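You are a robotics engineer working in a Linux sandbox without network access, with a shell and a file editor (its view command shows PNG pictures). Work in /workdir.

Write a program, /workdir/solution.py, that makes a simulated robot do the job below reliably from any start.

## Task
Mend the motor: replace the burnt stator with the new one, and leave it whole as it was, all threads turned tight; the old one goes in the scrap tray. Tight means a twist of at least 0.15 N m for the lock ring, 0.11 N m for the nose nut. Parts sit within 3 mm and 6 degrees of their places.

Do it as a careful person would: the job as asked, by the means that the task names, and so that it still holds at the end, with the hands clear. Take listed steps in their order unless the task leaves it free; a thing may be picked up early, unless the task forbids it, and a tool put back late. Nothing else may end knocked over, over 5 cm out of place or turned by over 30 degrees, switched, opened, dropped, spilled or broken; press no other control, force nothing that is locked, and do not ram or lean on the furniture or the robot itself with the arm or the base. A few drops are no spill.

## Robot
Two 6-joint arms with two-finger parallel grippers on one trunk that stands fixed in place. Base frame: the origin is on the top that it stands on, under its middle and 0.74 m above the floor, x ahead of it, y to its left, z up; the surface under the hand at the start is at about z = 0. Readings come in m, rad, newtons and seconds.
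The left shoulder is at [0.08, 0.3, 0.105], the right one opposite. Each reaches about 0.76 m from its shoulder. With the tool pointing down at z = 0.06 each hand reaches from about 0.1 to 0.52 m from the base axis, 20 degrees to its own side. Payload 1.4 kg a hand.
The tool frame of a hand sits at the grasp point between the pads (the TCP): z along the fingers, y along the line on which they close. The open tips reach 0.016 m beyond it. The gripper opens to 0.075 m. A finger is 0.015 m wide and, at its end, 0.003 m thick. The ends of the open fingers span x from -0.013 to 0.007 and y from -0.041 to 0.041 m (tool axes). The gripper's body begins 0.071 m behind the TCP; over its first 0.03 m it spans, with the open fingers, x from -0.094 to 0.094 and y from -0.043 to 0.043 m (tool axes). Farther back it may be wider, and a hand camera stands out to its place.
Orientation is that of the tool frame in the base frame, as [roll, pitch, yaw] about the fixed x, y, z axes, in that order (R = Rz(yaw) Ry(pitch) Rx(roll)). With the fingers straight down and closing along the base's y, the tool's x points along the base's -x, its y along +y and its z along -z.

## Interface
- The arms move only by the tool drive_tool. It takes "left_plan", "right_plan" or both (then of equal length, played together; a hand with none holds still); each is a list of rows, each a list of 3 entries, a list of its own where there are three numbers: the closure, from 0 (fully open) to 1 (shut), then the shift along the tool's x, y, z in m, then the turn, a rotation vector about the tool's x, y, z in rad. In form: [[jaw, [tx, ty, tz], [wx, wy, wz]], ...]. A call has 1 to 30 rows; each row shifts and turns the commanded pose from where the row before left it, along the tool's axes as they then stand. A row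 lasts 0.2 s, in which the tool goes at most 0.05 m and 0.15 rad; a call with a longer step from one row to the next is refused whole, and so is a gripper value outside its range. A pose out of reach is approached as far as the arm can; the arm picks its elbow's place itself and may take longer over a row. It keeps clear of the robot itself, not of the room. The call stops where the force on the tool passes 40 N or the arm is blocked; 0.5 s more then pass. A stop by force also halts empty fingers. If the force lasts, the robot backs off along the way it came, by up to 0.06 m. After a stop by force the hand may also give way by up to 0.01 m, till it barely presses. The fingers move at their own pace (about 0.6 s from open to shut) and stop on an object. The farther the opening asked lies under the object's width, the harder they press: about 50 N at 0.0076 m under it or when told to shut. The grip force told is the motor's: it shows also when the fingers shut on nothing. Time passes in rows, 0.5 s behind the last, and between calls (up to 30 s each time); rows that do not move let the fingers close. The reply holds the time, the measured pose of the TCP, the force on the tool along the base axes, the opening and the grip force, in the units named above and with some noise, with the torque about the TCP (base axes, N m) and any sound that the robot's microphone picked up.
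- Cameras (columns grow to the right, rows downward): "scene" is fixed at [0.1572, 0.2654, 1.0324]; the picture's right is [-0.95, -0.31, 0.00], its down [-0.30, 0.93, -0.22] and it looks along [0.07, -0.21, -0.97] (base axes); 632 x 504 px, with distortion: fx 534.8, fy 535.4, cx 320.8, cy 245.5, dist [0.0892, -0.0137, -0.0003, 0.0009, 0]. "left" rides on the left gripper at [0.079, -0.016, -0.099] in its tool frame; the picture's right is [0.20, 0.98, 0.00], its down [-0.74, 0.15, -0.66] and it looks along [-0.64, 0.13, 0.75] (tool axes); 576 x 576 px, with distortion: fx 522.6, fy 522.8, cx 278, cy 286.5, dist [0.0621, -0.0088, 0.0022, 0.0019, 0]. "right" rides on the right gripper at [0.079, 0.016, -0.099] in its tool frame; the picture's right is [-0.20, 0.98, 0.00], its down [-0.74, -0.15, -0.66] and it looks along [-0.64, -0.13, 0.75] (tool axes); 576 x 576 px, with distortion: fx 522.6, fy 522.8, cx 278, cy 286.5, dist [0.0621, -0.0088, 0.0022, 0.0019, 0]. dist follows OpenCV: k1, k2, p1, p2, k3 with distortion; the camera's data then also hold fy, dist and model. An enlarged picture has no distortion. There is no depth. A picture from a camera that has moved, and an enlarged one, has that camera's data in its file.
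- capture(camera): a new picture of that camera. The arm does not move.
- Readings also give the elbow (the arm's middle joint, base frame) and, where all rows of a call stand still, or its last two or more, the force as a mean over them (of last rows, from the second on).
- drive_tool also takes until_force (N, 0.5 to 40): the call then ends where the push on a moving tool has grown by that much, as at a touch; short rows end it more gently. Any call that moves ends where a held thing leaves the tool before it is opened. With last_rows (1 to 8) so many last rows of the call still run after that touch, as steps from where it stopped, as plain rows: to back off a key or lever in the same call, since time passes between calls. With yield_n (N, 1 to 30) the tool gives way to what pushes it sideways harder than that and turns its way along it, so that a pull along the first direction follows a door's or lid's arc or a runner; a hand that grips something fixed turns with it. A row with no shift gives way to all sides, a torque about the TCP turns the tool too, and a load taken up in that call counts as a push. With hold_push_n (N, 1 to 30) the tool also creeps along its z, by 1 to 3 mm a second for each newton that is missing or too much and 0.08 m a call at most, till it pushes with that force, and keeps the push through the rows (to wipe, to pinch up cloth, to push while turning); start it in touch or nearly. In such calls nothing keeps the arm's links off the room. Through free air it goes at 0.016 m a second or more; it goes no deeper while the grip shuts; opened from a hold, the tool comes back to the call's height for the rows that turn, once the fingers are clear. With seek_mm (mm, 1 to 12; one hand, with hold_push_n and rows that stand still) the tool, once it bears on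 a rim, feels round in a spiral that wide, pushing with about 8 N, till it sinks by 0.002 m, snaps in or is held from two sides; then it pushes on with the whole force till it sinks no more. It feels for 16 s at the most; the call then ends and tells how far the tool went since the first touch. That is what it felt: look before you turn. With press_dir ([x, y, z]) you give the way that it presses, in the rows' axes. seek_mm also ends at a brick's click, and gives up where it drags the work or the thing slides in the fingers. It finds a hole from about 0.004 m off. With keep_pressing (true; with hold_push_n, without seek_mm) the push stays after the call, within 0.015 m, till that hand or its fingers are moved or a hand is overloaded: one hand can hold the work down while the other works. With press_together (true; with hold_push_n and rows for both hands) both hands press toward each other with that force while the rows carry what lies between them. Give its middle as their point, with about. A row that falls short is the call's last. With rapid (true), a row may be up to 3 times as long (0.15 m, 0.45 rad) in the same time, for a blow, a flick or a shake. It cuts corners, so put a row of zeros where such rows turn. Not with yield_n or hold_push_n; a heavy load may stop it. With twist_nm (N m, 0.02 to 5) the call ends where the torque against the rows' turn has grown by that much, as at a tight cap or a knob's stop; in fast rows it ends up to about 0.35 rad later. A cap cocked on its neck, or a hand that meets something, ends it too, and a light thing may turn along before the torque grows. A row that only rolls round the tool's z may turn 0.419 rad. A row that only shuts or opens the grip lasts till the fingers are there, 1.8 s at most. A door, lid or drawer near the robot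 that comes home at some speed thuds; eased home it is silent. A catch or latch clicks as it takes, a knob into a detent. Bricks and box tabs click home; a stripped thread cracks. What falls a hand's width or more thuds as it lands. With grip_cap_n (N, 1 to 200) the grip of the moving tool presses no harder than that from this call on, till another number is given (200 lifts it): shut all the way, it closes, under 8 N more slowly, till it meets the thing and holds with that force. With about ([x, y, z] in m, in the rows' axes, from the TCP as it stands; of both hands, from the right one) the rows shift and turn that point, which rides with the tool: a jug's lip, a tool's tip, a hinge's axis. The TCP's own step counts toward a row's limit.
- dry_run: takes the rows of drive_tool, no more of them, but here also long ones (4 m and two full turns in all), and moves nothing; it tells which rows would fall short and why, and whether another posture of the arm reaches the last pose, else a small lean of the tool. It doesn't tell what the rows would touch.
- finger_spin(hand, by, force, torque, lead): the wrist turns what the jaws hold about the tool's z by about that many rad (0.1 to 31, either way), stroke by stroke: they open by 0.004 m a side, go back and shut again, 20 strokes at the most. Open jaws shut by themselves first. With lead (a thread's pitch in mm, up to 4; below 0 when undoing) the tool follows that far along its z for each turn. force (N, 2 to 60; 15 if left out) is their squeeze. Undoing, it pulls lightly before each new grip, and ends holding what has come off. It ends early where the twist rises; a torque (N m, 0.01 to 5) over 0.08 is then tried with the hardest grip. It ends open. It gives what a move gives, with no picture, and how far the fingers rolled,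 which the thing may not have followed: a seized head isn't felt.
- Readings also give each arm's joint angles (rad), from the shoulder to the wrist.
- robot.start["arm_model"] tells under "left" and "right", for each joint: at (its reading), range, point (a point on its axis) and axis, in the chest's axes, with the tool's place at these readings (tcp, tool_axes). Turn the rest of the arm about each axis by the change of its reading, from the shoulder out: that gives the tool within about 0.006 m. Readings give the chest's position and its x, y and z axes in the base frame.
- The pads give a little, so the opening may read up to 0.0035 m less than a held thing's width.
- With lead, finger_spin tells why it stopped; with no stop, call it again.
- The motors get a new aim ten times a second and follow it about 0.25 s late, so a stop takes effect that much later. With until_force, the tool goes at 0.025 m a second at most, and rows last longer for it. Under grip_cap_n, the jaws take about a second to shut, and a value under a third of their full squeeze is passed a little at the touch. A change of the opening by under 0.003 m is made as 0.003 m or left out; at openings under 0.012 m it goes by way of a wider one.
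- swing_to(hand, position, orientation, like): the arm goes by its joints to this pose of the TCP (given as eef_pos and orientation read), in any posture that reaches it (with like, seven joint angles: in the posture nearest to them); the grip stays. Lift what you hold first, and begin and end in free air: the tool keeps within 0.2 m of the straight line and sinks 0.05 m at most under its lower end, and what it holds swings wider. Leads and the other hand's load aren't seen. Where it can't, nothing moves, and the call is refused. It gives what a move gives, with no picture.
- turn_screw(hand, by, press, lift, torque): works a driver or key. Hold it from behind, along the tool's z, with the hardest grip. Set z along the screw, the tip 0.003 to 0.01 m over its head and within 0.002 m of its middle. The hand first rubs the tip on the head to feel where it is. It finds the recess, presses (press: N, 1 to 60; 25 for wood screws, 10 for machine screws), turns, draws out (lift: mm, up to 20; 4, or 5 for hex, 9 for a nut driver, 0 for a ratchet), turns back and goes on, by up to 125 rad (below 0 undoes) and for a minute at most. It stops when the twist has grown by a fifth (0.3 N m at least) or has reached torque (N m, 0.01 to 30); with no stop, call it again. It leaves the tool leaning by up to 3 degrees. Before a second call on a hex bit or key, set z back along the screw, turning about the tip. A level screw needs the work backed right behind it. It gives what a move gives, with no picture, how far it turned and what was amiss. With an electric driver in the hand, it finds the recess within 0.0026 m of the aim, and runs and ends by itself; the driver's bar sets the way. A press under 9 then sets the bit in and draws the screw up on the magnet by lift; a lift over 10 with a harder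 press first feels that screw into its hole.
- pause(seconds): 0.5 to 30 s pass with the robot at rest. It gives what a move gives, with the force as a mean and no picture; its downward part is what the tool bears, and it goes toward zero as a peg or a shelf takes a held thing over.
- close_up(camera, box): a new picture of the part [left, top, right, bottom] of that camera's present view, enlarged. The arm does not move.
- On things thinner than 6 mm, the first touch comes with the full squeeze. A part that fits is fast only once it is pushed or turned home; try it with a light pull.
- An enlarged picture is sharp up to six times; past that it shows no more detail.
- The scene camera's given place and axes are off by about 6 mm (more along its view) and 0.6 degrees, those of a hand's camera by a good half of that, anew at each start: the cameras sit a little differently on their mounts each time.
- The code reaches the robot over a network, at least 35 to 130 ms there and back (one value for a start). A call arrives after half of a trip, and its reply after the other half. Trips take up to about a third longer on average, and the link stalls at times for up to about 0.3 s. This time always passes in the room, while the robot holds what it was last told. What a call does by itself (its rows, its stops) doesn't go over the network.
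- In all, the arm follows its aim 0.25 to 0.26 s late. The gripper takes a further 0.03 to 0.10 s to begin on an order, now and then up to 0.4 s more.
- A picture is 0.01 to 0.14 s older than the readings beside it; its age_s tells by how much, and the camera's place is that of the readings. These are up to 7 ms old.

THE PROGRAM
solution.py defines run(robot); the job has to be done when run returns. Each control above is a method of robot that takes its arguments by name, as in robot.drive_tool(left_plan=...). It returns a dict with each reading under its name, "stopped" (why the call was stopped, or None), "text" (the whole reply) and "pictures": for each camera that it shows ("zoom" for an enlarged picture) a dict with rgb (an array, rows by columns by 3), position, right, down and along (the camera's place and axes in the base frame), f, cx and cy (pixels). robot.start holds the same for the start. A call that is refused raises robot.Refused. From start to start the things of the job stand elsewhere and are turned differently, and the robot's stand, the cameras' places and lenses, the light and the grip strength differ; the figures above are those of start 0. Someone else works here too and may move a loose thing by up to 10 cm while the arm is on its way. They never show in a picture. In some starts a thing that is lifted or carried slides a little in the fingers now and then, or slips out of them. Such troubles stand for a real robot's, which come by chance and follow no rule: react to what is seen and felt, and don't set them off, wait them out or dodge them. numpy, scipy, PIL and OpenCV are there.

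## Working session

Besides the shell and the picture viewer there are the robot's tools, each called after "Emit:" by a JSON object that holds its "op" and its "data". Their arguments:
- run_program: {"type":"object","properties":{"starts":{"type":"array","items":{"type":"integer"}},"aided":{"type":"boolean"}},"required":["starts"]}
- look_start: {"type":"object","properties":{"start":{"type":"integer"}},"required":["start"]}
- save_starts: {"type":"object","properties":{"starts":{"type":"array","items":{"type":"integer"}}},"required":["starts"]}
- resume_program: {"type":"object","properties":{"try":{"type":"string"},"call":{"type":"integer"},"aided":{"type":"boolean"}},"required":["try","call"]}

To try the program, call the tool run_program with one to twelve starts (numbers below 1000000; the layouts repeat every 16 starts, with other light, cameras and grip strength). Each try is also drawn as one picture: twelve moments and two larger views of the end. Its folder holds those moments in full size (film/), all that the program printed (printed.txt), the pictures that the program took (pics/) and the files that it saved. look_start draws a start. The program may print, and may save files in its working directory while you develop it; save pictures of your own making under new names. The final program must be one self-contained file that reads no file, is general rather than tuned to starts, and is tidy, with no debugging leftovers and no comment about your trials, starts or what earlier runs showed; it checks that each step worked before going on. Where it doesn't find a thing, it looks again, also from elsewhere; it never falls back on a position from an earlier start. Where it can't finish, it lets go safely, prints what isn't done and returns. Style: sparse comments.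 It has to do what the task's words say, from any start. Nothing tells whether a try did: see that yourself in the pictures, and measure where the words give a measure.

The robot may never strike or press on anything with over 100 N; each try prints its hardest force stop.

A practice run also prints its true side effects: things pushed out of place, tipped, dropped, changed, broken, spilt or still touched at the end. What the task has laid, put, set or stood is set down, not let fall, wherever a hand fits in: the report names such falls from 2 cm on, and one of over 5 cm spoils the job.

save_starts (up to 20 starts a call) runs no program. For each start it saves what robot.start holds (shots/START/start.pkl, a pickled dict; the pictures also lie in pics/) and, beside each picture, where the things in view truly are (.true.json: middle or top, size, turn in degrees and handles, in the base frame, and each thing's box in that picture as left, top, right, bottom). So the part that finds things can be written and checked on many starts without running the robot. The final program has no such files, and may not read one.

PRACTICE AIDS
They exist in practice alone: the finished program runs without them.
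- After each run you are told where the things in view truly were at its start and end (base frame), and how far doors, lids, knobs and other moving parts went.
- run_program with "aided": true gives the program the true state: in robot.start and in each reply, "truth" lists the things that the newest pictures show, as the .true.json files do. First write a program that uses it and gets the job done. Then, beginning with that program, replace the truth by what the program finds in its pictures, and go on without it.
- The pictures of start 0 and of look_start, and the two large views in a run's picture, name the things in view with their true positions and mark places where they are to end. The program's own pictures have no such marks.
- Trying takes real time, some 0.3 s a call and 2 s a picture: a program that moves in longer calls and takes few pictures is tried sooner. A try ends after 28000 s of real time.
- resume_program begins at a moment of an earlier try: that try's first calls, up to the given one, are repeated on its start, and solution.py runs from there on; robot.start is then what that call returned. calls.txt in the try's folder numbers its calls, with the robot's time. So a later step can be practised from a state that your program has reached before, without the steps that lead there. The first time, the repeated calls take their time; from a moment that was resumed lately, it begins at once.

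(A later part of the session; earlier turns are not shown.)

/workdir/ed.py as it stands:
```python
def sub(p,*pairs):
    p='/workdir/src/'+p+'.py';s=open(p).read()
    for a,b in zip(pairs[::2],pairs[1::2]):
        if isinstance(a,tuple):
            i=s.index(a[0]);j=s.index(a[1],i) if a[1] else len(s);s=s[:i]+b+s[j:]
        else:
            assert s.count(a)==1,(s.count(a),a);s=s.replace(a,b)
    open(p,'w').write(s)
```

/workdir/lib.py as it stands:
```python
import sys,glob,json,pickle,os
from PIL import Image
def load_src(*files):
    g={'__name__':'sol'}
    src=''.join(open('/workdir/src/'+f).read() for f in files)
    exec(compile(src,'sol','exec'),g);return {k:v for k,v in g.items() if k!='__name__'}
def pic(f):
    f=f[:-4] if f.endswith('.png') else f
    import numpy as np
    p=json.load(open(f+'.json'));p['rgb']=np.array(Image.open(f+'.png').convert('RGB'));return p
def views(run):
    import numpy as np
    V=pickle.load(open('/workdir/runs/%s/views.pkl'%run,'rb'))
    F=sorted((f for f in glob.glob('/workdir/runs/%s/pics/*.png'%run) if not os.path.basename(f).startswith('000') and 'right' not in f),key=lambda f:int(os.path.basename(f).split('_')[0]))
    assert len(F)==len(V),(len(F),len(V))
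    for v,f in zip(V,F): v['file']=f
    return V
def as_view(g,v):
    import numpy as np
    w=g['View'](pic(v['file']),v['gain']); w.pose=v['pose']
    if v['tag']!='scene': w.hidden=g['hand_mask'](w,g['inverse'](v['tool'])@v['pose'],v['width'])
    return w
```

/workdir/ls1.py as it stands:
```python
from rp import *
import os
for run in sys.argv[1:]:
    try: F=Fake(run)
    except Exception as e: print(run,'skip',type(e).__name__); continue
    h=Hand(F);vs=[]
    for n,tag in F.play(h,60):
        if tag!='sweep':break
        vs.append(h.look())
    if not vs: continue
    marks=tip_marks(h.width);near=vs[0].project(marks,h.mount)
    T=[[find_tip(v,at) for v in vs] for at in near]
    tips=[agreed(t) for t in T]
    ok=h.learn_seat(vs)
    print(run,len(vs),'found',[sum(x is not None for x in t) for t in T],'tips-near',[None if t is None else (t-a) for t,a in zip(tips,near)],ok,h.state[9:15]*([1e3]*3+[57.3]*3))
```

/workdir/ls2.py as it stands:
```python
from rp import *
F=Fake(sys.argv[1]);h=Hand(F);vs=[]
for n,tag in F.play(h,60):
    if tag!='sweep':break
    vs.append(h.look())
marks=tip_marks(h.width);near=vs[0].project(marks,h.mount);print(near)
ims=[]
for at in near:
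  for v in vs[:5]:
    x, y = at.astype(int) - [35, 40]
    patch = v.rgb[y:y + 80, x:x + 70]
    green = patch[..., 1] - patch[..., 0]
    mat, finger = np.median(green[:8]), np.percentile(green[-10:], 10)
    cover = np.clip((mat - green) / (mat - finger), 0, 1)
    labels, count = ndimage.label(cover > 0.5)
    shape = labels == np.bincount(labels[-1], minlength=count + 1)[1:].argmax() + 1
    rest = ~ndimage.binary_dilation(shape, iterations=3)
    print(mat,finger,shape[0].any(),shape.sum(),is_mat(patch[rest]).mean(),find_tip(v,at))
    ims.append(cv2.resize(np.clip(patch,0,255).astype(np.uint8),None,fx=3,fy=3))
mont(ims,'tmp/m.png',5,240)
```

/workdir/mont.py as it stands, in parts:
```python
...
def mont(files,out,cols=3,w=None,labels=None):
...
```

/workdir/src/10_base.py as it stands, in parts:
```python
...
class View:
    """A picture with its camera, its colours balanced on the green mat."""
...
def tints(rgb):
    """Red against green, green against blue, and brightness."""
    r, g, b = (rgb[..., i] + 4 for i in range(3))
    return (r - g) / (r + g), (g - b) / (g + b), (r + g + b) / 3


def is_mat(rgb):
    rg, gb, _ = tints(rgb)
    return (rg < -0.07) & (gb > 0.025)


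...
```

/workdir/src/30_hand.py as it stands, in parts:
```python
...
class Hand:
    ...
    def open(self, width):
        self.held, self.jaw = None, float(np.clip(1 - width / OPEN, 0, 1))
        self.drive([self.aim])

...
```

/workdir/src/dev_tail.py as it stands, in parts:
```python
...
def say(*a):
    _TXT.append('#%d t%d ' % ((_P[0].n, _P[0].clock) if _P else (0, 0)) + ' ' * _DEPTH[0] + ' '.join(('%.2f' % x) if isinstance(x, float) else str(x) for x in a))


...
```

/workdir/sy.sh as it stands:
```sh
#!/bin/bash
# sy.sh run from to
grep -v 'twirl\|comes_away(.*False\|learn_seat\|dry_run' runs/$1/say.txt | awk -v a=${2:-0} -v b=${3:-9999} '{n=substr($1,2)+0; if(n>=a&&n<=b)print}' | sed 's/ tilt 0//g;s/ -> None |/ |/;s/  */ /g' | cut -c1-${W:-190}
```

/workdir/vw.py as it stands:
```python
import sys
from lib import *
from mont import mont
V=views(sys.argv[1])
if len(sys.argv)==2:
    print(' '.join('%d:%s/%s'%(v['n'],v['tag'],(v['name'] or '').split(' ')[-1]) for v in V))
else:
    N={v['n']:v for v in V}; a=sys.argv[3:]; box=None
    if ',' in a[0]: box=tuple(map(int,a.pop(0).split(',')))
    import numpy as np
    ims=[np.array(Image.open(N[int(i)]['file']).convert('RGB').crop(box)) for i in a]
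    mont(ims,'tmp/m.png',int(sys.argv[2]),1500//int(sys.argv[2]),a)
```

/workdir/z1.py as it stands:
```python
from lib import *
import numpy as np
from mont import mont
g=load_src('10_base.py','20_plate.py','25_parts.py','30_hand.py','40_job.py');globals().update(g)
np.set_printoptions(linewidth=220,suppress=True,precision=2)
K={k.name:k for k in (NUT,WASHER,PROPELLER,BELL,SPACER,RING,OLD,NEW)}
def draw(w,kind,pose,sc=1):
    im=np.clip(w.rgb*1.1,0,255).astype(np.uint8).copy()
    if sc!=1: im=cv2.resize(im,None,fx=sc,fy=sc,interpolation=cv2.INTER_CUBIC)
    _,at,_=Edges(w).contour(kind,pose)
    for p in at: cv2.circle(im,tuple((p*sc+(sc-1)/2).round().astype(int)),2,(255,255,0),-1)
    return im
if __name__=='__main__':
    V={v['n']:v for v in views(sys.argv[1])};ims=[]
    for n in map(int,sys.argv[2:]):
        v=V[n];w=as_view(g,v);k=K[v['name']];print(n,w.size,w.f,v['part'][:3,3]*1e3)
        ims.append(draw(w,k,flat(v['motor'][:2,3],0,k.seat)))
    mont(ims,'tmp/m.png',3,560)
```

Emit:
{"op": "run_program", "data": {"starts": [32,35,36,38,39,42,44,45], "aided": true}}

```text
start 32: the program ran to its end; ended at 311 s after 214 calls; force stops 0; side effects: none; picture: runs/025_start32/film.png
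truly, at the start (base frame, m): new stator middle [0.19, 0.178, 0.007], turned 155.0 degrees; rotor bell middle [0.325, 0.099, 0.041], turned -135.0 degrees; long propeller middle [0.325, 0.099, 0.065], turned -135.0 degrees; propeller washer middle [0.325, 0.099, 0.074], turned -135.0 degrees; lock ring middle [0.325, 0.099, 0.04], turned -135.0 degrees; nose nut middle [0.325, 0.099, 0.091], turned -135.0 degrees; scrap tray top [0.168, -0.098, 0.004], turned -47.0 degrees; scrap tray middle [0.168, -0.098, 0.013], turned -47.0 degrees; leaflet middle [0.558, -0.138, 0.133], turned -121.0 degrees
truly, at the end (base frame, m): new stator middle [0.19, 0.178, 0.007], turned 155.0 degrees; rotor bell middle [0.325, 0.099, 0.041], turned -135.0 degrees; long propeller middle [0.325, 0.099, 0.065], turned -135.0 degrees; propeller washer middle [0.325, 0.099, 0.074], turned -136.0 degrees; lock ring middle [0.325, 0.099, 0.04], turned -135.0 degrees; nose nut middle [0.466, 0.213, 0.011], turned -62.0 degrees; burnt stator middle [0.325, 0.099, 0.029], turned -135.0 degrees; scrap tray top [0.168, -0.098, 0.004], turned -47.0 degrees; scrap tray middle [0.168, -0.098, 0.013], turned -47.0 degrees; leaflet middle [0.558, -0.138, 0.133], turned -121.0 degrees
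Stopped: the fingers missed the nose nut. Not done: take off the nose nut, take off the propeller washer, take off the propeller, take off the rotor bell, take off the brass spacer, take off the lock ring, take off the burnt stator, put on the new stator, put on the lock ring, put on the brass spacer, put on the rotor bell, put on the propeller, put on the propeller washer, put on the nose nut.

start 35: the program ran to its end; ended at 807 s after 704 calls; force stops 0; side effects: none; picture: runs/025_start35/film.png
truly, at the start (base frame, m): new stator middle [0.136, 0.209, 0.007], turned -159.0 degrees; rotor bell middle [0.29, 0.134, 0.041], turned -135.0 degrees; long propeller middle [0.29, 0.134, 0.065], turned -135.0 degrees; propeller washer middle [0.29, 0.134, 0.074], turned -135.0 degrees; nose nut middle [0.29, 0.134, 0.091], turned -135.0 degrees; scrap tray top [0.244, -0.026, 0.004], turned -126.0 degrees; scrap tray middle [0.244, -0.026, 0.013], turned -126.0 degrees; leaflet middle [0.579, -0.016, 0.133], turned -139.0 degrees
truly, at the end (base frame, m): new stator middle [0.29, 0.134, 0.029], turned -178.0 degrees; brass spacer middle [0.8, 0.15, 0.005], turned -4.0 degrees; rotor bell middle [0.321, 0.346, 0.018], turned -89.0 degrees; long propeller middle [0.41, 0.205, 0.005], turned 110.0 degrees; propeller washer middle [0.259, 0.276, 0.004], turned -127.0 degrees; lock ring middle [0.387, 0.275, 0.008], turned -90.0 degrees; nose nut middle [0.248, 0.244, 0.013], turned -29.0 degrees; burnt stator middle [0.243, -0.022, 0.011], turned -160.0 degrees; scrap tray top [0.244, -0.026, 0.004], turned -126.0 degrees; scrap tray middle [0.244, -0.026, 0.013], turned -126.0 degrees; leaflet middle [0.579, -0.016, 0.133],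 turned -139.0 degrees
Stopped: the lock ring cannot be found. Not done: put on the lock ring, put on the brass spacer, put on the rotor bell, put on the propeller, put on the propeller washer, put on the nose nut.

start 36: the program ran to its end; ended at 306 s after 214 calls; force stops 0; side effects: none; picture: runs/025_start36/film.png
truly, at the start (base frame, m): new stator middle [0.454, 0.113, 0.007], turned -35.0 degrees; rotor bell middle [0.325, 0.17, 0.041], turned -135.0 degrees; long propeller middle [0.325, 0.17, 0.065], turned -135.0 degrees; propeller washer middle [0.325, 0.17, 0.074], turned -135.0 degrees; lock ring middle [0.325, 0.17, 0.04], turned -135.0 degrees; nose nut middle [0.325, 0.17, 0.091], turned -135.0 degrees; burnt stator middle [0.325, 0.17, 0.029], turned -135.0 degrees; scrap tray top [0.226, 0.024, 0.004], turned -69.0 degrees; scrap tray middle [0.226, 0.024, 0.013], turned -69.0 degrees; leaflet middle [0.602, -0.117, 0.133], turned -135.0 degrees
truly, at the end (base frame, m): new stator middle [0.454, 0.113, 0.007], turned -35.0 degrees; rotor bell middle [0.325, 0.17, 0.041], turned -135.0 degrees; long propeller middle [0.325, 0.169, 0.065], turned -135.0 degrees; propeller washer middle [0.325, 0.169, 0.074], turned -135.0 degrees; lock ring middle [0.325, 0.17, 0.04], turned -135.0 degrees; nose nut middle [0.228, 0.25, 0.011], turned 70.0 degrees; burnt stator middle [0.325, 0.17, 0.029], turned -135.0 degrees; scrap tray top [0.226, 0.024, 0.004], turned -69.0 degrees; scrap tray middle [0.226, 0.024, 0.013], turned -69.0 degrees; leaflet middle [0.602, -0.117, 0.133], turned -135.0 degrees
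Stopped: the fingers missed the nose nut. Not done: take off the nose nut, take off the propeller washer, take off the propeller, take off the rotor bell, take off the brass spacer, take off the lock ring, take off the burnt stator, put on the new stator, put on the lock ring, put on the brass spacer, put on the rotor bell, put on the propeller, put on the propeller washer, put on the nose nut.

start 38: the program ran to its end; ended at 339 s after 270 calls; force stops 0; side effects: svc bell on the floor; picture: runs/025_start38/film.png
truly, at the start (base frame, m): new stator middle [0.269, 0.049, 0.007], turned 134.0 degrees; rotor bell middle [0.255, 0.17, 0.041], turned -135.0 degrees; long propeller middle [0.255, 0.17, 0.065], turned -135.0 degrees; propeller washer middle [0.255, 0.17, 0.074], turned -135.0 degrees; nose nut middle [0.255, 0.17, 0.091], turned -135.0 degrees; burnt stator middle [0.255, 0.17, 0.029], turned -135.0 degrees; scrap tray top [0.13, 0.092, 0.004], turned 126.0 degrees; leaflet middle [0.568, 0.04, 0.133], turned -120.0 degrees; scrap tray middle [0.13, 0.092, 0.013], turned 126.0 degrees
truly, at the end (base frame, m): new stator middle [0.269, 0.049, 0.007], turned 134.0 degrees; brass spacer middle [0.255, 0.17, 0.05], turned -135.0 degrees; long propeller middle [0.423, 0.3, 0.005], turned -72.0 degrees; propeller washer middle [0.395, 0.153, 0.004], turned -137.0 degrees; lock ring middle [0.255, 0.17, 0.04], turned -135.0 degrees; nose nut middle [0.335, 0.103, 0.013], turned -55.0 degrees; burnt stator middle [0.255, 0.17, 0.029], turned -135.0 degrees; scrap tray top [0.13, 0.092, 0.004], turned 126.0 degrees; leaflet middle [0.568, 0.04, 0.133], turned -120.0 degrees; scrap tray middle [0.13, 0.092, 0.013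], turned 126.0 degrees
Stopped: the fingers missed the rotor bell. Not done: take off the rotor bell, take off the brass spacer, take off the lock ring, take off the burnt stator, put on the new stator, put on the lock ring, put on the brass spacer, put on the rotor bell, put on the propeller, put on the propeller washer, put on the nose nut.

start 39: the program ran to its end; ended at 1890 s after 1818 calls; force stops 1, the hardest at 40 N; side effects: none; picture: runs/025_start39/film.png
truly, at the start (base frame, m): new stator middle [0.433, -0.046, 0.007], turned 9.0 degrees; rotor bell middle [0.45, 0.09, 0.041], turned 180.0 degrees; long propeller middle [0.45, 0.09, 0.065], turned -180.0 degrees; propeller washer middle [0.45, 0.09, 0.074], turned -180.0 degrees; nose nut middle [0.45, 0.09, 0.091], turned 180.0 degrees; scrap tray top [0.22, 0.01, 0.004], turned -180.0 degrees; leaflet middle [0.557, -0.281, 0.133], turned -175.0 degrees; scrap tray middle [0.22, 0.01, 0.013], turned -180.0 degrees
truly, at the end (base frame, m): new stator middle [0.433, -0.046, 0.007], turned 9.0 degrees; rotor bell middle [0.452, 0.097, 0.066], turned 145.0 degrees; long propeller middle [0.334, 0.245, 0.005], turned -153.0 degrees; propeller washer middle [0.326, 0.168, 0.004], turned -6.0 degrees; nose nut middle [0.381, 0.187, 0.013], turned 159.0 degrees; burnt stator middle [0.45, 0.09, 0.029], turned -180.0 degrees; scrap tray top [0.22, 0.01, 0.004], turned -180.0 degrees; leaflet middle [0.557, -0.281, 0.133], turned -175.0 degrees; scrap tray middle [0.22, 0.01, 0.013], turned -180.0 degrees
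Stopped: the lock ring cannot be found. Not done: take off the lock ring, take off the burnt stator, put on the new stator, put on the lock ring, put on the brass spacer, put on the rotor bell, put on the propeller, put on the propeller washer, put on the nose nut.

start 42: the program ran to its end; ended at 894 s after 779 calls; force stops 0; side effects: none; picture: runs/025_start42/film.png
truly, at the start (base frame, m): new stator middle [0.332, 0.006, 0.007], turned 94.0 degrees; rotor bell middle [0.29, 0.134, 0.041], turned -135.0 degrees; long propeller middle [0.29, 0.134, 0.065], turned -135.0 degrees; propeller washer middle [0.29, 0.134, 0.074], turned -135.0 degrees; nose nut middle [0.29, 0.134, 0.091], turned -135.0 degrees; scrap tray top [0.184, -0.085, 0.004], turned -135.0 degrees; leaflet middle [0.528, -0.07, 0.133], turned -147.0 degrees; scrap tray middle [0.184, -0.085, 0.013], turned -135.0 degrees
truly, at the end (base frame, m): new stator middle [0.29, 0.134, 0.029], turned 117.0 degrees; rotor bell middle [0.29, 0.134, 0.041], turned -135.0 degrees; long propeller middle [0.29, 0.134, 0.065], turned -135.0 degrees; propeller washer middle [0.309, 0.215, 0.02], turned -28.0 degrees; lock ring middle [0.29, 0.134, 0.04], turned -60.0 degrees; nose nut middle [0.251, 0.244, 0.013], turned -25.0 degrees; leaflet middle [0.528, -0.07, 0.133], turned -147.0 degrees; scrap tray middle [0.184, -0.085, 0.013], turned -135.0 degrees
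Stopped: the propeller washer cannot be stood upright. Not done: put on the propeller washer, put on the nose nut.

start 44: the program ran to its end; ended at 923 s after 704 calls; force stops 0; side effects: none; picture: runs/025_start44/film.png
truly, at the start (base frame, m): new stator middle [0.437, 0.031, 0.007], turned 36.0 degrees; rotor bell middle [0.361, 0.134, 0.041], turned -135.0 degrees; long propeller middle [0.361, 0.134, 0.065], turned -135.0 degrees; propeller washer middle [0.361, 0.134, 0.074], turned -135.0 degrees; nose nut middle [0.361, 0.134, 0.091], turned -135.0 degrees; burnt stator middle [0.361, 0.134, 0.029], turned -135.0 degrees; scrap tray top [0.235, -0.044, 0.004], turned -59.0 degrees; leaflet middle [0.598, -0.192, 0.133], turned -134.0 degrees; scrap tray middle [0.235, -0.044, 0.013], turned -59.0 degrees
truly, at the end (base frame, m): new stator middle [0.361, 0.134, 0.029], turned 43.0 degrees; rotor bell middle [0.361, 0.134, 0.041], turned -46.0 degrees; long propeller middle [0.36, 0.134, 0.065], turned -132.0 degrees; propeller washer middle [0.361, 0.134, 0.074], turned 132.0 degrees; lock ring middle [0.361, 0.134, 0.04], turned -135.0 degrees; nose nut middle [0.361, 0.134, 0.091], turned -67.0 degrees; burnt stator middle [0.241, -0.044, 0.011], turned 159.0 degrees; scrap tray top [0.235, -0.044, 0.004], turned -59.0 degrees; leaflet middle [0.598, -0.192, 0.133], turned -134.0 degrees; scrap tray middle [0.235, -0.044, 0.013], turned -59.0 degrees

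start 45: the program ran to its end; ended at 39 s after 51 calls; force stops 0; side effects: none; picture: runs/025_start45/film.png
truly, at the start (base frame, m): new stator middle [0.182, 0.245, 0.007], turned 115.0 degrees; rotor bell middle [0.29, 0.205, 0.041], turned -135.0 degrees; long propeller middle [0.29, 0.205, 0.065], turned -135.0 degrees; propeller washer middle [0.29, 0.205, 0.074], turned -135.0 degrees; nose nut middle [0.29, 0.205, 0.091], turned -135.0 degrees; scrap tray top [0.184, -0.014, 0.004], turned -135.0 degrees; scrap tray middle [0.184, -0.014, 0.013], turned -135.0 degrees; leaflet middle [0.529, -0.014, 0.133], turned -126.0 degrees
truly, at the end (base frame, m): new stator middle [0.182, 0.245, 0.007], turned 115.0 degrees; rotor bell middle [0.29, 0.205, 0.041], turned -135.0 degrees; long propeller middle [0.29, 0.205, 0.065], turned -135.0 degrees; propeller washer middle [0.29, 0.205, 0.074], turned -135.0 degrees; nose nut middle [0.29, 0.205, 0.091], turned -135.0 degrees; scrap tray top [0.184, -0.014, 0.004], turned -135.0 degrees; scrap tray middle [0.184, -0.014, 0.013], turned -135.0 degrees; leaflet middle [0.529, -0.014, 0.133], turned -126.0 degrees
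Stopped: the fingertips or the motor cannot be made out. Not done: take off the nose nut, take off the propeller washer, take off the propeller, take off the rotor bell, take off the brass spacer, take off the lock ring, take off the burnt stator, put on the new stator, put on the lock ring, put on the brass spacer, put on the rotor bell, put on the propeller, put on the propeller washer, put on the nose nut.
```

```bash
cd /workdir; ./sy.sh 025_start45 | tail; python3 ls1.py 025_start45; python3 ls2.py 025_start45; cp tmp/m.png tmp/m1.png; python3 vw.py 025_start45 4 4 7 10 13 16 19 22 25
```

```text
#0 t0 survey()
#49 t32 ** Trouble in survey(): the fingertips or the motor cannot be made out | tcp[148.6 132.8 149.2] r-1.50 l0.00 w75.0 tw0.04
#49 t32 retire()
#51 t39 real 58 cpu 2 calls 51
025_start45 16 found [0, 0] tips-near [None, None] False [0. 0. 0. 0. 0. 0.]
[[127.3 187.6]
 [425.7 239.7]]
46.0 8.0 False 1080 0.0 None
44.0 8.0 False 1086 0.0 None
14.0 8.0 False 725 0.0 None
36.0 7.0 False 1085 0.0 None
-61.0 7.0 True 3074 0.0 None
48.0 8.0 False 2439 0.0 None
44.0 8.0 False 1282 0.0 None
46.0 7.0 False 1292 0.0 None
42.0 6.0 True 2612 0.0 None
37.0 6.0 False 1287 0.0 None
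```

View /workdir/tmp/m.png

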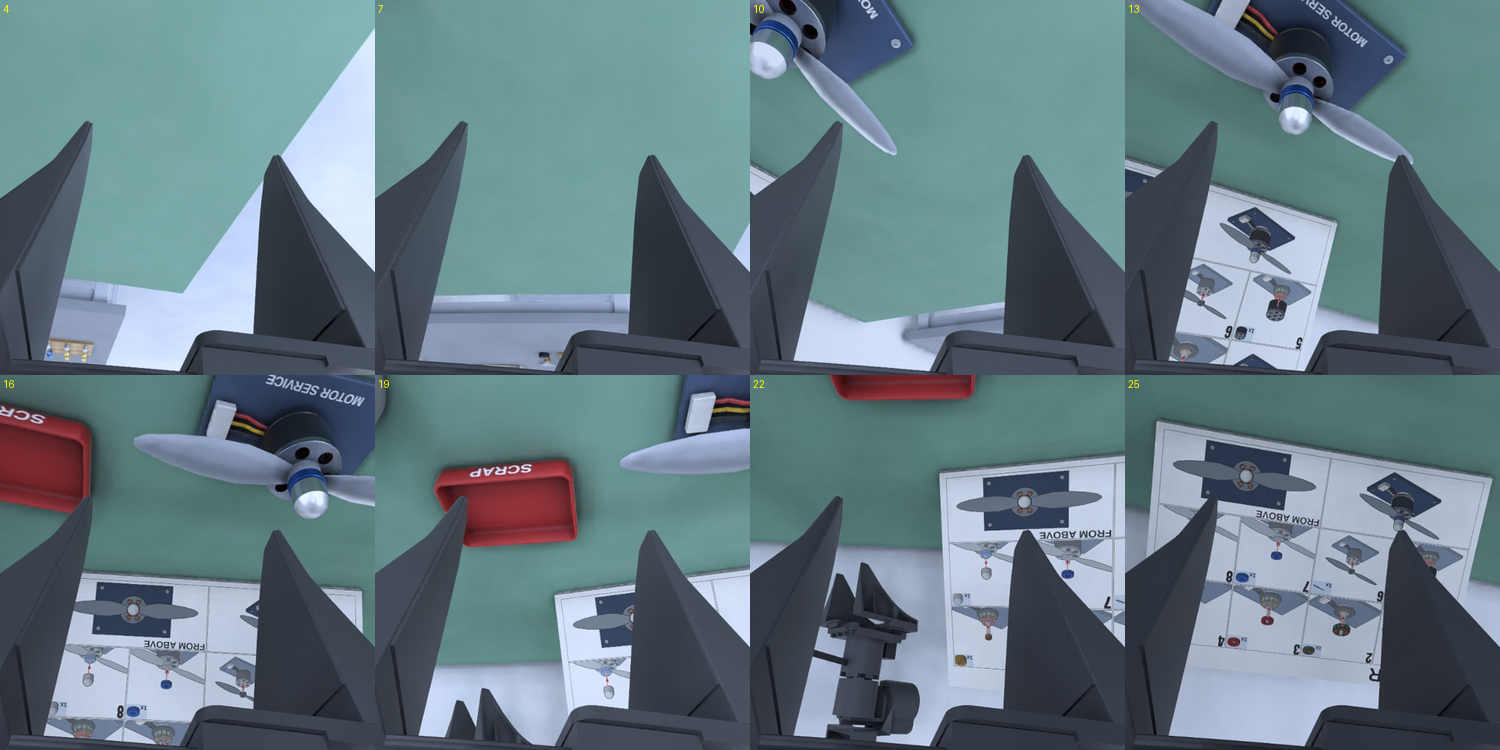

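Emit:
{"op": "save_starts", "data": {"starts": [2001,2002,2003,2004,2005,2006,2007,2008,2009,2010,2011,2012,2013,2014,2015,2016,2017,2018,2019,2020]}}

```text
shots/2001: start.pkl, pics/000_scene.true.json, pics/000_right.true.json, pics/000_left.true.json
shots/2002: start.pkl, pics/000_scene.true.json, pics/000_right.true.json, pics/000_left.true.json
shots/2003: start.pkl, pics/000_scene.true.json, pics/000_right.true.json, pics/000_left.true.json
shots/2004: start.pkl, pics/000_scene.true.json, pics/000_right.true.json, pics/000_left.true.json
shots/2005: start.pkl, pics/000_scene.true.json, pics/000_right.true.json, pics/000_left.true.json
shots/2006: start.pkl, pics/000_scene.true.json, pics/000_right.true.json, pics/000_left.true.json
shots/2007: start.pkl, pics/000_scene.true.json, pics/000_right.true.json, pics/000_left.true.json
shots/2008: start.pkl, pics/000_scene.true.json, pics/000_right.true.json, pics/000_left.true.json
shots/2009: start.pkl, pics/000_scene.true.json, pics/000_right.true.json, pics/000_left.true.json
shots/2010: start.pkl, pics/000_scene.true.json, pics/000_right.true.json, pics/000_left.true.json
shots/2011: start.pkl, pics/000_scene.true.json, pics/000_right.true.json, pics/000_left.true.json
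shots/2012: start.pkl, pics/000_scene.true.json, pics/000_right.true.json, pics/000_left.true.json
shots/2013: start.pkl, pics/000_scene.true.json, pics/000_right.true.json, pics/000_left.true.json
shots/2014: start.pkl, pics/000_scene.true.json, pics/000_right.true.json, pics/000_left.true.json
shots/2015: start.pkl, pics/000_scene.true.json, pics/000_right.true.json, pics/000_left.true.json
shots/2016: start.pkl, pics/000_scene.true.json, pics/000_right.true.json, pics/000_left.true.json
shots/2017: start.pkl, pics/000_scene.true.json, pics/000_right.true.json, pics/000_left.true.json
shots/2018: start.pkl, pics/000_scene.true.json, pics/000_right.true.json, pics/000_left.true.json
shots/2019: start.pkl, pics/000_scene.true.json, pics/000_right.true.json, pics/000_left.true.json
shots/2020: start.pkl, pics/000_scene.true.json, pics/000_right.true.json, pics/000_left.true.json
```

Emit:
{"op": "save_starts", "data": {"starts": [2021,2022,2023,2024,2025,2026,2027,2028,2029,2030,2031,2032,2033,2034,2035,2036,2037,2038,2039,45]}}

```text
shots/2021: start.pkl, pics/000_scene.true.json, pics/000_right.true.json, pics/000_left.true.json
shots/2022: start.pkl, pics/000_scene.true.json, pics/000_right.true.json, pics/000_left.true.json
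shots/2023: start.pkl, pics/000_scene.true.json, pics/000_right.true.json, pics/000_left.true.json
shots/2024: start.pkl, pics/000_scene.true.json, pics/000_right.true.json, pics/000_left.true.json
shots/2025: start.pkl, pics/000_scene.true.json, pics/000_right.true.json, pics/000_left.true.json
shots/2026: start.pkl, pics/000_scene.true.json, pics/000_right.true.json, pics/000_left.true.json
shots/2027: start.pkl, pics/000_scene.true.json, pics/000_right.true.json, pics/000_left.true.json
shots/2028: start.pkl, pics/000_scene.true.json, pics/000_right.true.json, pics/000_left.true.json
shots/2029: start.pkl, pics/000_scene.true.json, pics/000_right.true.json, pics/000_left.true.json
shots/2030: start.pkl, pics/000_scene.true.json, pics/000_right.true.json, pics/000_left.true.json
shots/2031: start.pkl, pics/000_scene.true.json, pics/000_right.true.json, pics/000_left.true.json
shots/2032: start.pkl, pics/000_scene.true.json, pics/000_right.true.json, pics/000_left.true.json
shots/2033: start.pkl, pics/000_scene.true.json, pics/000_right.true.json, pics/000_left.true.json
shots/2034: start.pkl, pics/000_scene.true.json, pics/000_right.true.json, pics/000_left.true.json
shots/2035: start.pkl, pics/000_scene.true.json, pics/000_right.true.json, pics/000_left.true.json
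shots/2036: start.pkl, pics/000_scene.true.json, pics/000_right.true.json, pics/000_left.true.json
shots/2037: start.pkl, pics/000_scene.true.json, pics/000_right.true.json, pics/000_left.true.json
shots/2038: start.pkl, pics/000_scene.true.json, pics/000_right.true.json, pics/000_left.true.json
start 2039: the simulator could not run this start; take another
shots/45: start.pkl, pics/000_scene.true.json, pics/000_right.true.json, pics/000_left.true.json
```

```bash
cd /workdir && cat > wb.py <<'E'
from z1 import *
R=[]
for d in sorted(glob.glob('shots/*')):
    s=pickle.load(open(d+'/start.pkl','rb'))
    for c,p in s['pictures'].items():
        rgb=p['rgb'][::4,::4].astype(float)+4;gr=rgb[...,1]/np.sqrt(rgb[...,0]*rgb[...,2])
        m=(gr>1.1)&(rgb[...,0]<rgb[...,1])
        if m.sum()<300: continue
        col=np.percentile(rgb[m]-4,60,axis=0);rg,gb,l=tints(col)
        R.append((d[6:],c,rg,gb,l,np.median(gr[m]),m.mean(),col.max()))
for c in ('scene','left','right'):
    A=np.array([r[2:] for r in R if r[1]==c]);print(c,len(A));print(np.percentile(A,[0,5,50,95,100],axis=0).round(3))
L=[r for r in R if r[1]=='left']
for i in (2,3,4,5): print([ (r[0],round(r[i],3)) for r in sorted(L,key=lambda r:r[i])[:3]+sorted(L,key=lambda r:r[i])[-3:]])
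E
python3 wb.py | sed 's/np.float64//g'
```

```text
scene 75
[[ -0.18   0.05  95.33   1.21   0.31 107.  ]
 [ -0.16   0.05 102.47   1.23   0.37 115.  ]
 [ -0.14   0.09 120.33   1.26   0.54 135.  ]
 [ -0.12   0.11 141.87   1.28   0.66 158.9 ]
 [ -0.12   0.13 151.67   1.29   0.75 167.  ]]
left 75
[[ -0.19   0.   101.33   1.18   0.58 115.  ]
 [ -0.17   0.05 114.     1.22   0.61 127.7 ]
 [ -0.14   0.08 135.33   1.25   0.73 152.  ]
 [ -0.12   0.11 161.33   1.28   0.78 179.3 ]
 [ -0.11   0.11 170.67   1.31   0.8  188.  ]]
right 75
[[ -0.18   0.04  85.     1.21   0.14  94.  ]
 [ -0.16   0.06 101.37   1.22   0.15 114.4 ]
 [ -0.14   0.08 123.     1.26   0.54 140.  ]
 [ -0.12   0.11 145.07   1.28   0.59 163.3 ]
 [ -0.11   0.12 168.33   1.3    0.61 185.  ]]
[('4', (-0.188)), ('2002', (-0.176)), ('2031', (-0.169)), ('29', (-0.115)), ('21', (-0.113)), ('2012', (-0.109))]
[('45', (0.003)), ('2020', (0.043)), ('2009', (0.048)), ('2014', (0.107)), ('2012', (0.109)), ('2036', (0.109))]
[('4', (101.333)), ('2021', (102.333)), ('2026', (111.667)), ('22', (162.0)), ('1', (166.667)), ('2020', (170.667))]
[('45', (1.183)), ('2020', (1.207)), ('2009', (1.212)), ('2031', (1.287)), ('2026', (1.287)), ('4', (1.312))]
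```

```bash
cd /workdir && python3 - <<'E'
from ed import sub
sub('10_base','''        mat = rgb[::4, ::4][is_mat(rgb[::4, ::4])]
''','''        r, g, b = rgb[::4, ::4].transpose(2, 0, 1) + 4
        mat = rgb[::4, ::4][(g * g > 1.2 * r * b) & (g > 1.1 * r)]
''')
E
python3 ls1.py 025_start45 024_start1 024_start41; cat > wb2.py <<'E'
from z1 import *
ims=[]
for r,n in (('025_start45',13),('025_start45',19),('025_start45',40),('024_start41',13)):
    v={v['n']:v for v in views(r)}[n];w=View(pic(v['file']));im=np.clip(w.rgb,0,255).astype(np.uint8);ims.append(im)
    o=np.zeros_like(im)
    for f,c in ((is_mat,(0,120,0)),(is_dark,(60,60,60)),(is_navy,(0,0,150)),(is_grey,(200,200,200)),(is_red,(255,0,0)),(is_blue,(0,150,255)),(is_copper,(255,150,0)),(is_brass,(255,255,0))): o[f(w.rgb)]=c
    ims.append(o)
mont(ims[::2]+ims[1::2],'tmp/m.png',4,380)
E
python3 wb2.py
```

```text
025_start45 16 found [11, 9] tips-near [array([6.1, 4.3]), array([-0.7,  3.9])] True [ 2.1 -1.1 -1.8  0.1  0.  -0.1]
024_start1 6 found [3, 3] tips-near [array([ 4.6, -3.9]), array([ 8.7, -3.4])] True [-2.  -1.2  1.1 -0.  -0.   0.1]
024_start41 6 found [5, 3] tips-near [array([ 4. , 20.6]), array([ 0.4, 20.3])] True [ 4.2 -1.4  2.   0.2  0.1 -0.2]
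```

View /workdir/tmp/m.png

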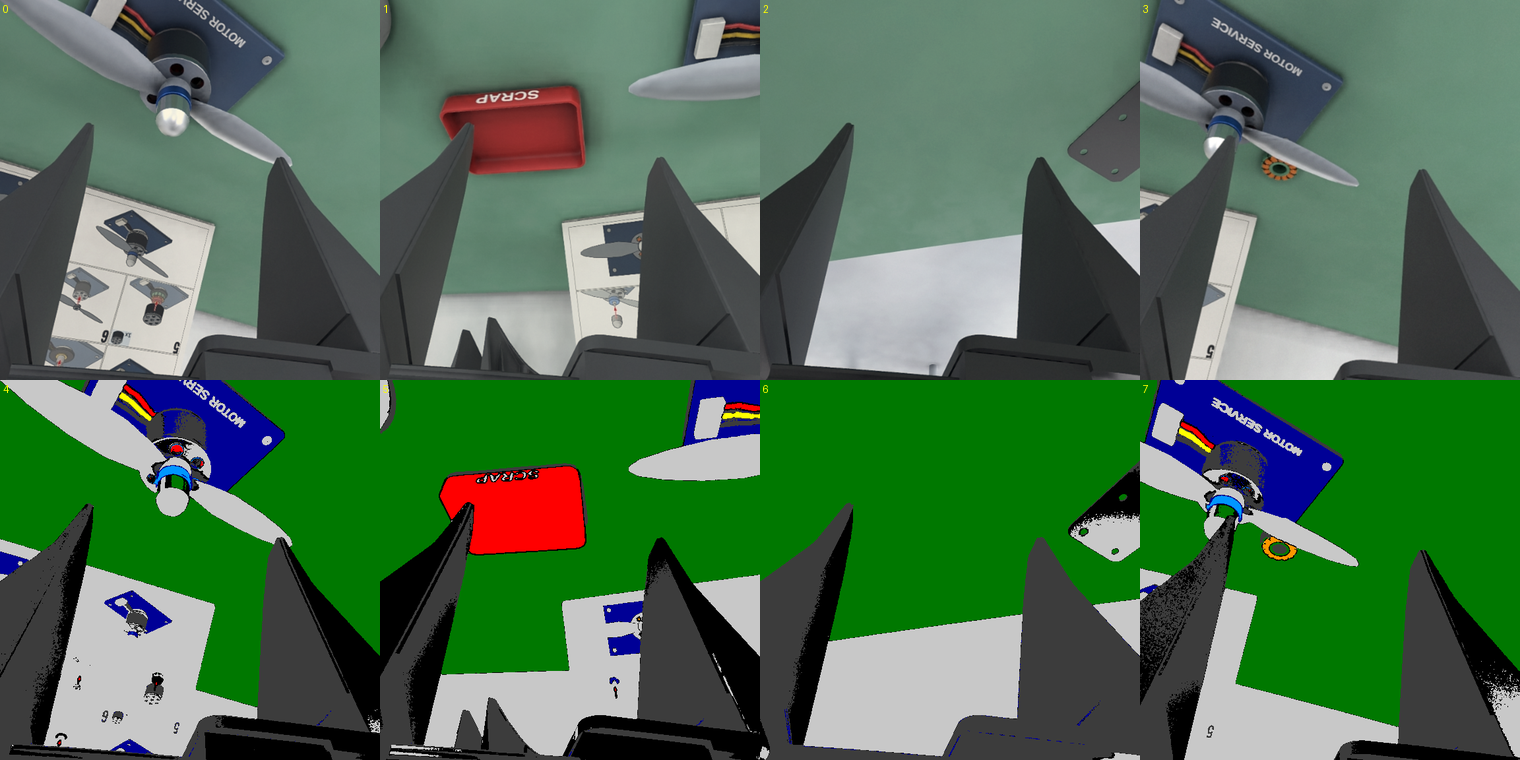

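```bash
cd /workdir && cat > dl.sh <<'E'
#!/bin/bash
# dl.sh run : drops and mishaps
grep '@@\|\*\*\|force' runs/$1/say.txt | grep -v dry_run | sed 's/ tilt 0 / /g;s/  */ /g;s/Mishap in //' | cut -c1-${W:-150} | head -${N:-30}
E
chmod +x dl.sh; for r in 35 38 39 42 44; do echo == $r; N=16 ./dl.sh 025_start$r; done; W=170 ./sy.sh 025_start32 120 150
```

```text
== 35
#149 t215 @@ DROP propeller washer tilt 0.50 | tcp[ 37.4 114.9 135.7] r0.00 l-0.06 w23.6 foot[ 36. 115. 117.4] hold[ 0.3 0. 18.4] -0.2 tw-0.04
#150 t217 ** park(washer): the part slipped out of the fingers | tcp[ 38. 114.6 136. ] r0.01 l-0.06 w74.9 tw0.01
#165 t230 @@ DROP propeller | tcp[ -2. 1.3 132.1] r1.42 l-0.01 w23.0 foot[ -2.6 0.8 114.1] hold[ 0.7 0. 18.1] -0.1 tw0.02
#166 t231 ** park(propeller): the part slipped out of the fingers | tcp[ -1.7 1.9 134.2] r1.42 l-0.01 w74.9 tw0.01
#212 t281 @@ DROP rotor bell tilt 0.00 | tcp[ 33.3 210.7 136.3] r0.00 l-0.01 w52.4 foot[ 31.6 210.5 111.8] hold[ 1.5 0. 24.5] -0.2 tw0.00
#213 t282 ** park(bell): the part slipped out of the fingers | tcp[ 33.4 211.9 137.7] r-0.00 l-0.01 w75.0 tw0.02
#230 t299 @@ DROP brass spacer tilt -0.50 | tcp[130.7 163.9 136.4] r0.00 l0.54 w14.6 foot[138.5 163.9 121.9] hold[ 0.7 0. 16.5] -0.3 tw-0.10
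#231 t300 ** park(spacer): the part slipped out of the fingers | tcp[129.5 164.2 136.5] r0.00 l0.54 w74.9 tw-0.06
#346 t441 @@ DROP lock ring | tcp[131.3 194.4 105.1] r1.93 l-0.01 w25.6 foot[132.1 193.2 86. ] hold[ 1.3 0. 19.1] -0.0 tw-0.06
#347 t442 ** park(ring): the part slipped out of the fingers | tcp[130.8 194.5 103.5] r1.93 l-0.00 w75.0 tw-0.03
#422 t514 @@ DROP lock ring tilt -0.50 | tcp[ 7.4 15.9 132.7] r1.82 l0.46 w26.0 foot[ 11.2 23.3 117. ] hold[-0.4 0. 17.7] -0.2 tw-0.06
#423 t515 ** offer(ring): the part slipped out of the fingers | tcp[ 8.2 15.2 133.5] r1.82 l0.46 w75.0 tw0.02
#702 t799 ** Trouble in search(ring [299.1 151.6]): the lock ring cannot be found | tcp[ -54. -132.1 141.8] r-1.56 l0.01 w48.1 tw0.04
== 38
#148 t214 @@ DROP propeller washer tilt -0.50 | tcp[135.1 -16.5 138.2] r-0.00 l0.53 w23.5 foot[142.4 -19.8 120.7] hold[ 2. 0. 19.2] 0.2 tw0.03
#149 t216 ** park(washer): the part slipped out of the fingers | tcp[134.8 -16.5 138.2] r-0.01 l0.54 w74.8 tw0.01
#185 t259 @@ DROP rotor bell tilt -0.50 | tcp[ 14.9 24.6 136.7] r-0.02 l0.48 w52.6 foot[ 23.6 20.2 114.4] hold[ 1.8 0. 24.3] -0.3 tw0.07
#186 t260 ** park(bell): the part slipped out of the fingers | tcp[ 14.9 24.7 136.7] r-0.02 l0.48 w74.5 tw-0.01
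#196 t270 ** shut(bell T[253.6 168.5 23. ] yaw -34 35): the fingers missed the rotor bell | tcp[ 0.2 -1.4 48.4] r0.00 l-0.00 w40.6 tw0.04
#208 t280 ** shut(bell T[253.5 168.5 23. ] yaw -35 35): the fingers missed the rotor bell | tcp[ 0.2 -1.5 48.1] r-0.01 l-0.00 w40.6 tw0.00
#218 t289 ** shut(bell T[253.4 168.4 23. ] yaw -35 35): the fingers missed the rotor bell | tcp[ 0.8 -0.9 48.9] r-0.01 l-0.00 w40.6 tw0.03
#228 t299 ** shut(bell T[253.4 168.4 23. ] yaw -35 35): the fingers missed the rotor bell | tcp[-0.1 -1. 49.6] r-0.00 l-0.00 w40.6 tw0.01
#238 t308 ** shut(bell T[253.4 168.4 23. ] yaw -35 35): the fingers missed the rotor bell | tcp[-0.6 0. 47.7] r-0.01 l0.00 w40.6 tw0.00
#248 t317 ** shut(bell T[253.3 168.4 23. ] yaw -35 35): the fingers missed the rotor bell | tcp[ 1. -1.6 48. ] r0.00 l0.00 w40.6 tw0.06
#258 t326 ** shut(bell T[253.3 168.4 23. ] yaw -35 35): the fingers missed the rotor bell | tcp[ 1.1 -1.7 48.5] r0.00 l-0.00 w40.6 tw0.08
#268 t335 ** shut(bell T[253.3 168.4 23. ] yaw -35 35): the fingers missed the rotor bell | tcp[ 1. -1.2 47.5] r-0.00 l0.00 w40.6 tw0.04
== 39
#184 t246 @@ DROP propeller washer tilt -0.50 | tcp[-80.8 42.2 130. ] r0.24 l0.64 w22.4 foot[-71.1 39.9 113.1] hold[ 2. 0. 19.6] 8.6 tw-0.06
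#185 t247 ** park(washer): the part slipped out of the fingers | tcp[-81.2 41.6 130.2] r0.24 l0.64 w75.1 tw-0.01
#241 t305 @@ DROP rotor bell tilt 0.00 | tcp[ -3.4 1.1 133.1] r0.00 l0.22 w52.4 foot[ -2.6 0.7 105.5] hold[ 5.1 0. 27.1] 13.0 tw0.00
#242 t307 ** park(bell): the part slipped out of the fingers | tcp[ -3.4 1.1 132.9] r0.00 l0.22 w75.1 tw0.00
#867 t998 ** take_off(spacer): the brass spacer is not on the shaft | tcp[ 8.7 -1.9 94.4] r-0.01 l0.20 w36.0 tw0.03
#998 t1112 ** pick(spacer .): the brass spacer is not where it was | tcp[-77.3 6.8 72.7] r0.58 l0.53 w36.0 tw-0.02
#1145 t1240 ** pick(spacer .): the brass spacer is not where it was | tcp[-78.9 5.6 73. ] r0.59 l0.53 w36.0 tw-0.05
#1267 t1347 ** pick(spacer .): the brass spacer is not where it was | tcp[-69.2 0.3 75.8] r0.63 l0.45 w36.0 tw-0.05
#1411 t1471 ** pick(spacer .): the brass spacer is not where it was | tcp[-77. 0.9 73.7] r0.59 l0.53 w36.0 tw-0.04
#1534 t1578 !! drive_tool ['stopped in row 9 (left hand): the force on the tool passed its limit at 40 N (the readings are from after the stop); the c
#1534 t1578 ** take_off(ring): stopped in row 9 (left hand): the force on the tool passed its limit at 40 N (the readings are from after the stop); th
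#1816 t1881 ** Trouble in search(ring [450.8 83.5]): the lock ring cannot be found | tcp[-205. -44.2 141.8] r-1.58 l0.00 w47.9 tw0.03
== 42
#167 t231 @@ DROP propeller | tcp[-31.3 180.3 69.6] r0.40 l-0.00 w23.0 foot[-31.6 180.2 53. ] hold[ 0.3 0. 16.6] -0.0 tw0.00
#168 t232 ** park(propeller): the part slipped out of the fingers | tcp[-32.2 180.8 68.4] r0.40 l-0.00 w74.9 tw0.01
#204 t270 @@ DROP brass spacer tilt 0.00 | tcp[ 78.7 121.3 136.9] r-0.00 l-0.01 w14.7 foot[ 78.5 121.3 120. ] hold[ 0.1 0. 16.8] -0.3 tw0.03
#205 t272 ** park(spacer): the part slipped out of the fingers | tcp[ 79.2 121.7 136.9] r-0.00 l-0.01 w74.6 tw0.01
#259 t356 @@ DROP lock ring tilt 0.00 | tcp[ 28.8 47. 135.8] r1.95 l-0.00 w26.2 foot[ 28.6 45.2 116.6] hold[ 1.8 0. 19.3] 0.1 tw-0.01
#260 t357 ** park(ring): the part slipped out of the fingers | tcp[ 29.6 47.5 135.5] r1.96 l0.00 w74.9 tw-0.01
#353 t448 @@ DROP lock ring | tcp[124. 198.4 100.9] r1.17 l-0.01 w26.2 foot[123.3 197.5 83.1] hold[ 0.9 0. 17.8] -0.6 tw0.01
#354 t449 ** offer(ring): the part slipped out of the fingers | tcp[124.3 199.8 102.3] r1.17 l-0.01 w74.9 tw0.05
#461 t594 @@ DROP brass spacer tilt 0.00 | tcp[ 54.2 76.5 132.1] r-1.69 l0.15 w14.1 foot[ 54.1 76.8 114. ] hold[ 3. 0. 17.8] 9.2 tw0.02
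#462 t595 ** offer(spacer): the part slipped out of the fingers | tcp[ 53.7 76.5 132.1] r-1.70 l0.15 w74.9 tw-0.01
#508 t640 @@ DROP rotor bell | tcp[124.3 118.5 101. ] r0.00 l-0.02 w52.8 foot[122.8 118.6 76. ] hold[ 0.9 0. 25. ] -0.2 tw-0.01
#509 t640 ** offer(bell): the part slipped out of the fingers | tcp[124.1 118.3 103. ] r0.00 l-0.02 w74.9 tw0.02
#584 t708 @@ DROP propeller washer tilt 0.00 | tcp[ 30. 91.1 133.6] r0.01 l-0.01 w23.4 foot[ 29. 91.4 116. ] hold[ 0.9 0. 17.6] 0.1 tw-0.02
#585 t710 ** offer(washer): the part slipped out of the fingers | tcp[ 29.6 90.7 133.7] r0.01 l-0.01 w74.9 tw0.00
#634 t764 ** press(0.06): the propeller does not go down the shaft | tcp[ 1.1 -3.2 102.8] r1.42 l-0.02 w23.0 foot[ 1.4 -3.3 85.5] hold[-0.4 0. 17.3] -
#777 t889 ** Trouble in fetch(washer): the propeller washer cannot be stood upright | tcp[ 1.6 0.6 90. ] r1.42 l0.00 w43.8 tw0.00
== 44
#147 t208 @@ DROP propeller washer tilt 0.00 | tcp[ -1.7 0.5 135.9] r0.01 l0.07 w22.2 foot[ -1.6 0.4 117.1] hold[ 1.1 0. 18.7] 4.1 tw0.02
#148 t209 ** park(washer): the part slipped out of the fingers | tcp[ -1.5 0.5 135.8] r0.01 l0.07 w74.9 tw-0.01
#175 t234 ** park(washer): out of reach | tcp[-168.7 -32.6 131.9] r1.62 l0.59 w22.2 foot[-168.1 -32.3 120.1] hold[ 6. 0. 10.2] 55.9 tw0.00
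#195 t253 @@ DROP propeller | tcp[ 24.1 123.1 134.9] r0.93 l-0.00 w23.0 foot[ 23.9 123. 117.7] hold[ 0.2 0. 17.2] -0.4 tw0.02
#196 t255 ** park(propeller): the part slipped out of the fingers | tcp[ 24.7 122.6 136.2] r0.93 l-0.00 w74.7 tw0.01
#232 t295 @@ DROP brass spacer tilt -0.50 | tcp[ 26.3 258.6 137.5] r-0.00 l0.54 w13.9 foot[ 32.9 260.5 121.8] hold[ 2.2 0. 17. ] -0.0 tw-0.04
#233 t296 ** park(spacer): the part slipped out of the fingers | tcp[ 25.7 258.3 137.7] r-0.00 l0.54 w75.0 tw-0.01
#307 t411 @@ DROP burnt stator tilt 0.00 | tcp[ -79.2 -120.8 136.3] r-1.02 l0.21 w40.1 foot[ -80. -123. 118.2] hold[ 1.5 0. 18.2] 0.1 tw0.07
#308 t412 ** scrap(stator): the part slipped out of the fingers | tcp[ -79.6 -121.7 136.4] r-1.02 l0.22 w75.0 tw0.03
#551 t692 @@ DROP propeller washer tilt 0.00 | tcp[-36.2 -3. 132.9] r0.40 l0.01 w22.4 foot[-35.7 -3.1 115.7] hold[-0.4 0. 17.2] 0.5 tw0.05
#552 t693 ** offer(washer): the part slipped out of the fingers | tcp[-35.4 -2.9 132.7] r0.40 l0.01 w75.0 tw0.04
#124 t186 shut(nut T[326.6 94.1 85. ] yaw -149 200) | tcp[ -2.1 0.6 105.8] r-1.95 l-0.00 w21.4 foot[-0.9 1.5 85. ] hold[ 1.5 0. 20.8] -0.2 tw0.05 
#126 t193 comes_away(0.08575) -> True | tcp[ 1.1 1. 112.9] r1.94 l0.01 w21.4 foot[ 0.7 -0.2 92.1] hold[ 1.5 0. 20.8] -0.2 tw-0.03 
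#127 t194 park(nut)
#130 t197 !! drive_tool ['left hand out of reach, approached as far as the arm can: row 4 (row 4: joint 4, 6 at its end (1 is at the shoulder); short by 0.001 m and 0.105
#130 t197 @@ DROP nose nut tilt -0.50 | tcp[ 0.4 1.4 135.4] r1.94 l0.36 w21.4 foot[ 2.2 7. 115.3] hold[ 1.5 0. 20.8] -0.2 tw-0.06
#131 t199 ** Mishap in park(nut): the part slipped out of the fingers | tcp[ 0.8 0.9 136.1] r1.94 l0.35 w74.4 tw0.01
#131 t199 recover(nut)
#134 t204 level_on_shaft(nut .) -> 0.07617 {[0.466, 0.213] z-0.003 yaw -62.0 tilt 90 n134}
#134 t204 take_off(nut)
#136 t205 level_on_shaft(nut .) -> 0.07609 {[0.466, 0.213] z-0.003 yaw -62.0 tilt 90 n136}
#136 t205 unscrew(nut)
#141 t211 ** Mishap in shut(nut T[325.9 92.8 78. ] yaw -150 200): the fingers missed the nose nut | tcp[-1.7 0.4 98.4] r-1.95 l-0.00 w7.2 tw0.01
#141 t211 recover(nut)
#144 t217 level_on_shaft(nut .) -> 0.07587 {[0.466, 0.213] z-0.003 yaw -62.0 tilt 90 n144}
#144 t217 take_off(nut)
#146 t218 level_on_shaft(nut .) -> 0.0762 {[0.466, 0.213] z-0.003 yaw -62.0 tilt 90 n146}
#146 t218 unscrew(nut)
```

```bash
cd /workdir && for f in runs/0{1,2}[0-46-9]_*/say.txt; do grep -H 'slipped\|has turned' $f | cut -c6-200; done; cat > sl.py <<'E'
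import pickle,glob,numpy as np
np.set_printoptions(precision=3,suppress=True)
for f in sorted(glob.glob('runs/*/log.pkl')):
    if '025_' in f: continue
    L=pickle.load(open(f,'rb'))
    for i,(n,name,kw,r) in enumerate(L):
        t=r.get('text','')
        if r.get('stopped') and ('left the' in r['stopped'] or 'slip' in r['stopped'] or 'leav' in r['stopped'] or 'lost' in r['stopped']):
            j=max(k for k in range(i) if 'grip_cap_n' in L[k][2])
            print(f[5:-8],n,r['stopped'][:110],'| since grip %.1fs'%(r['clock']-L[j][3]['clock']),np.array(L[j][3]['left_eef_pos']),np.array(r['left_eef_pos']),[l for l in t.split('\n') if 'sound' in l or 'heard' in l])
E
python3 sl.py
```

```text
021_start30/say.txt:#560 t565   ** Mishap in offer(stator): the new stator has turned in the fingers | tcp[  3.4   5.5 105. ] r1.48 l-0.33 w40.8 foot[ 0.6  0.9 95.9] hold[ 2.2 -0.  10.4] -28.6 tw
022_start1/say.txt:#230 t346  ** Mishap in take_off(ring): the part slipped out of the fingers | tcp[ -1.6  -1.  115.4] r1.93 l0.01 w0.0 tw0.00
022_start1/say.txt:#240 t361   ** Mishap in twirl(1.95 0.002): the part slipped out of the fingers | tcp[ 10.3 -19.9  56.2] r-0.59 l0.08 w0.0 tw0.01
022_start16/say.txt:#234 t346   ** Mishap in set_down(ring T[295.  409.7  19.2] tilt 0 yaw -44 0.04794): the part slipped out of the fingers | tcp[-27.3 316.5  36.1] r1.93 l0.00 w0.0 tw-0.02
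022_start16/say.txt:#360 t471    ** Mishap in search(. [132. -68.]): the part slipped out of the fingers | tcp[-125.8  334.4  185.7] r0.00 l0.19 w13.2 tw-0.04
022_start16/say.txt:#446 t554    ** Mishap in search(. [132. -68.]): the part slipped out of the fingers | tcp[-88.9 132.2 191.2] r-0.00 l0.20 w7.9 tw0.04
024_start1/say.txt:#662 t714   ** Mishap in offer(bell): the part slipped out of the fingers | tcp[-118.   -74.1  128.4] r0.00 l-0.02 w18.4 tw-0.04Traceback (most recent call last):
  File "/workdir/sl.py", line 6, in <module>
    for i,(n,name,kw,r) in enumerate(L):
          ^^^^^^^^^^^^^
ValueError: not enough values to unpack (expected 4, got 2)
```

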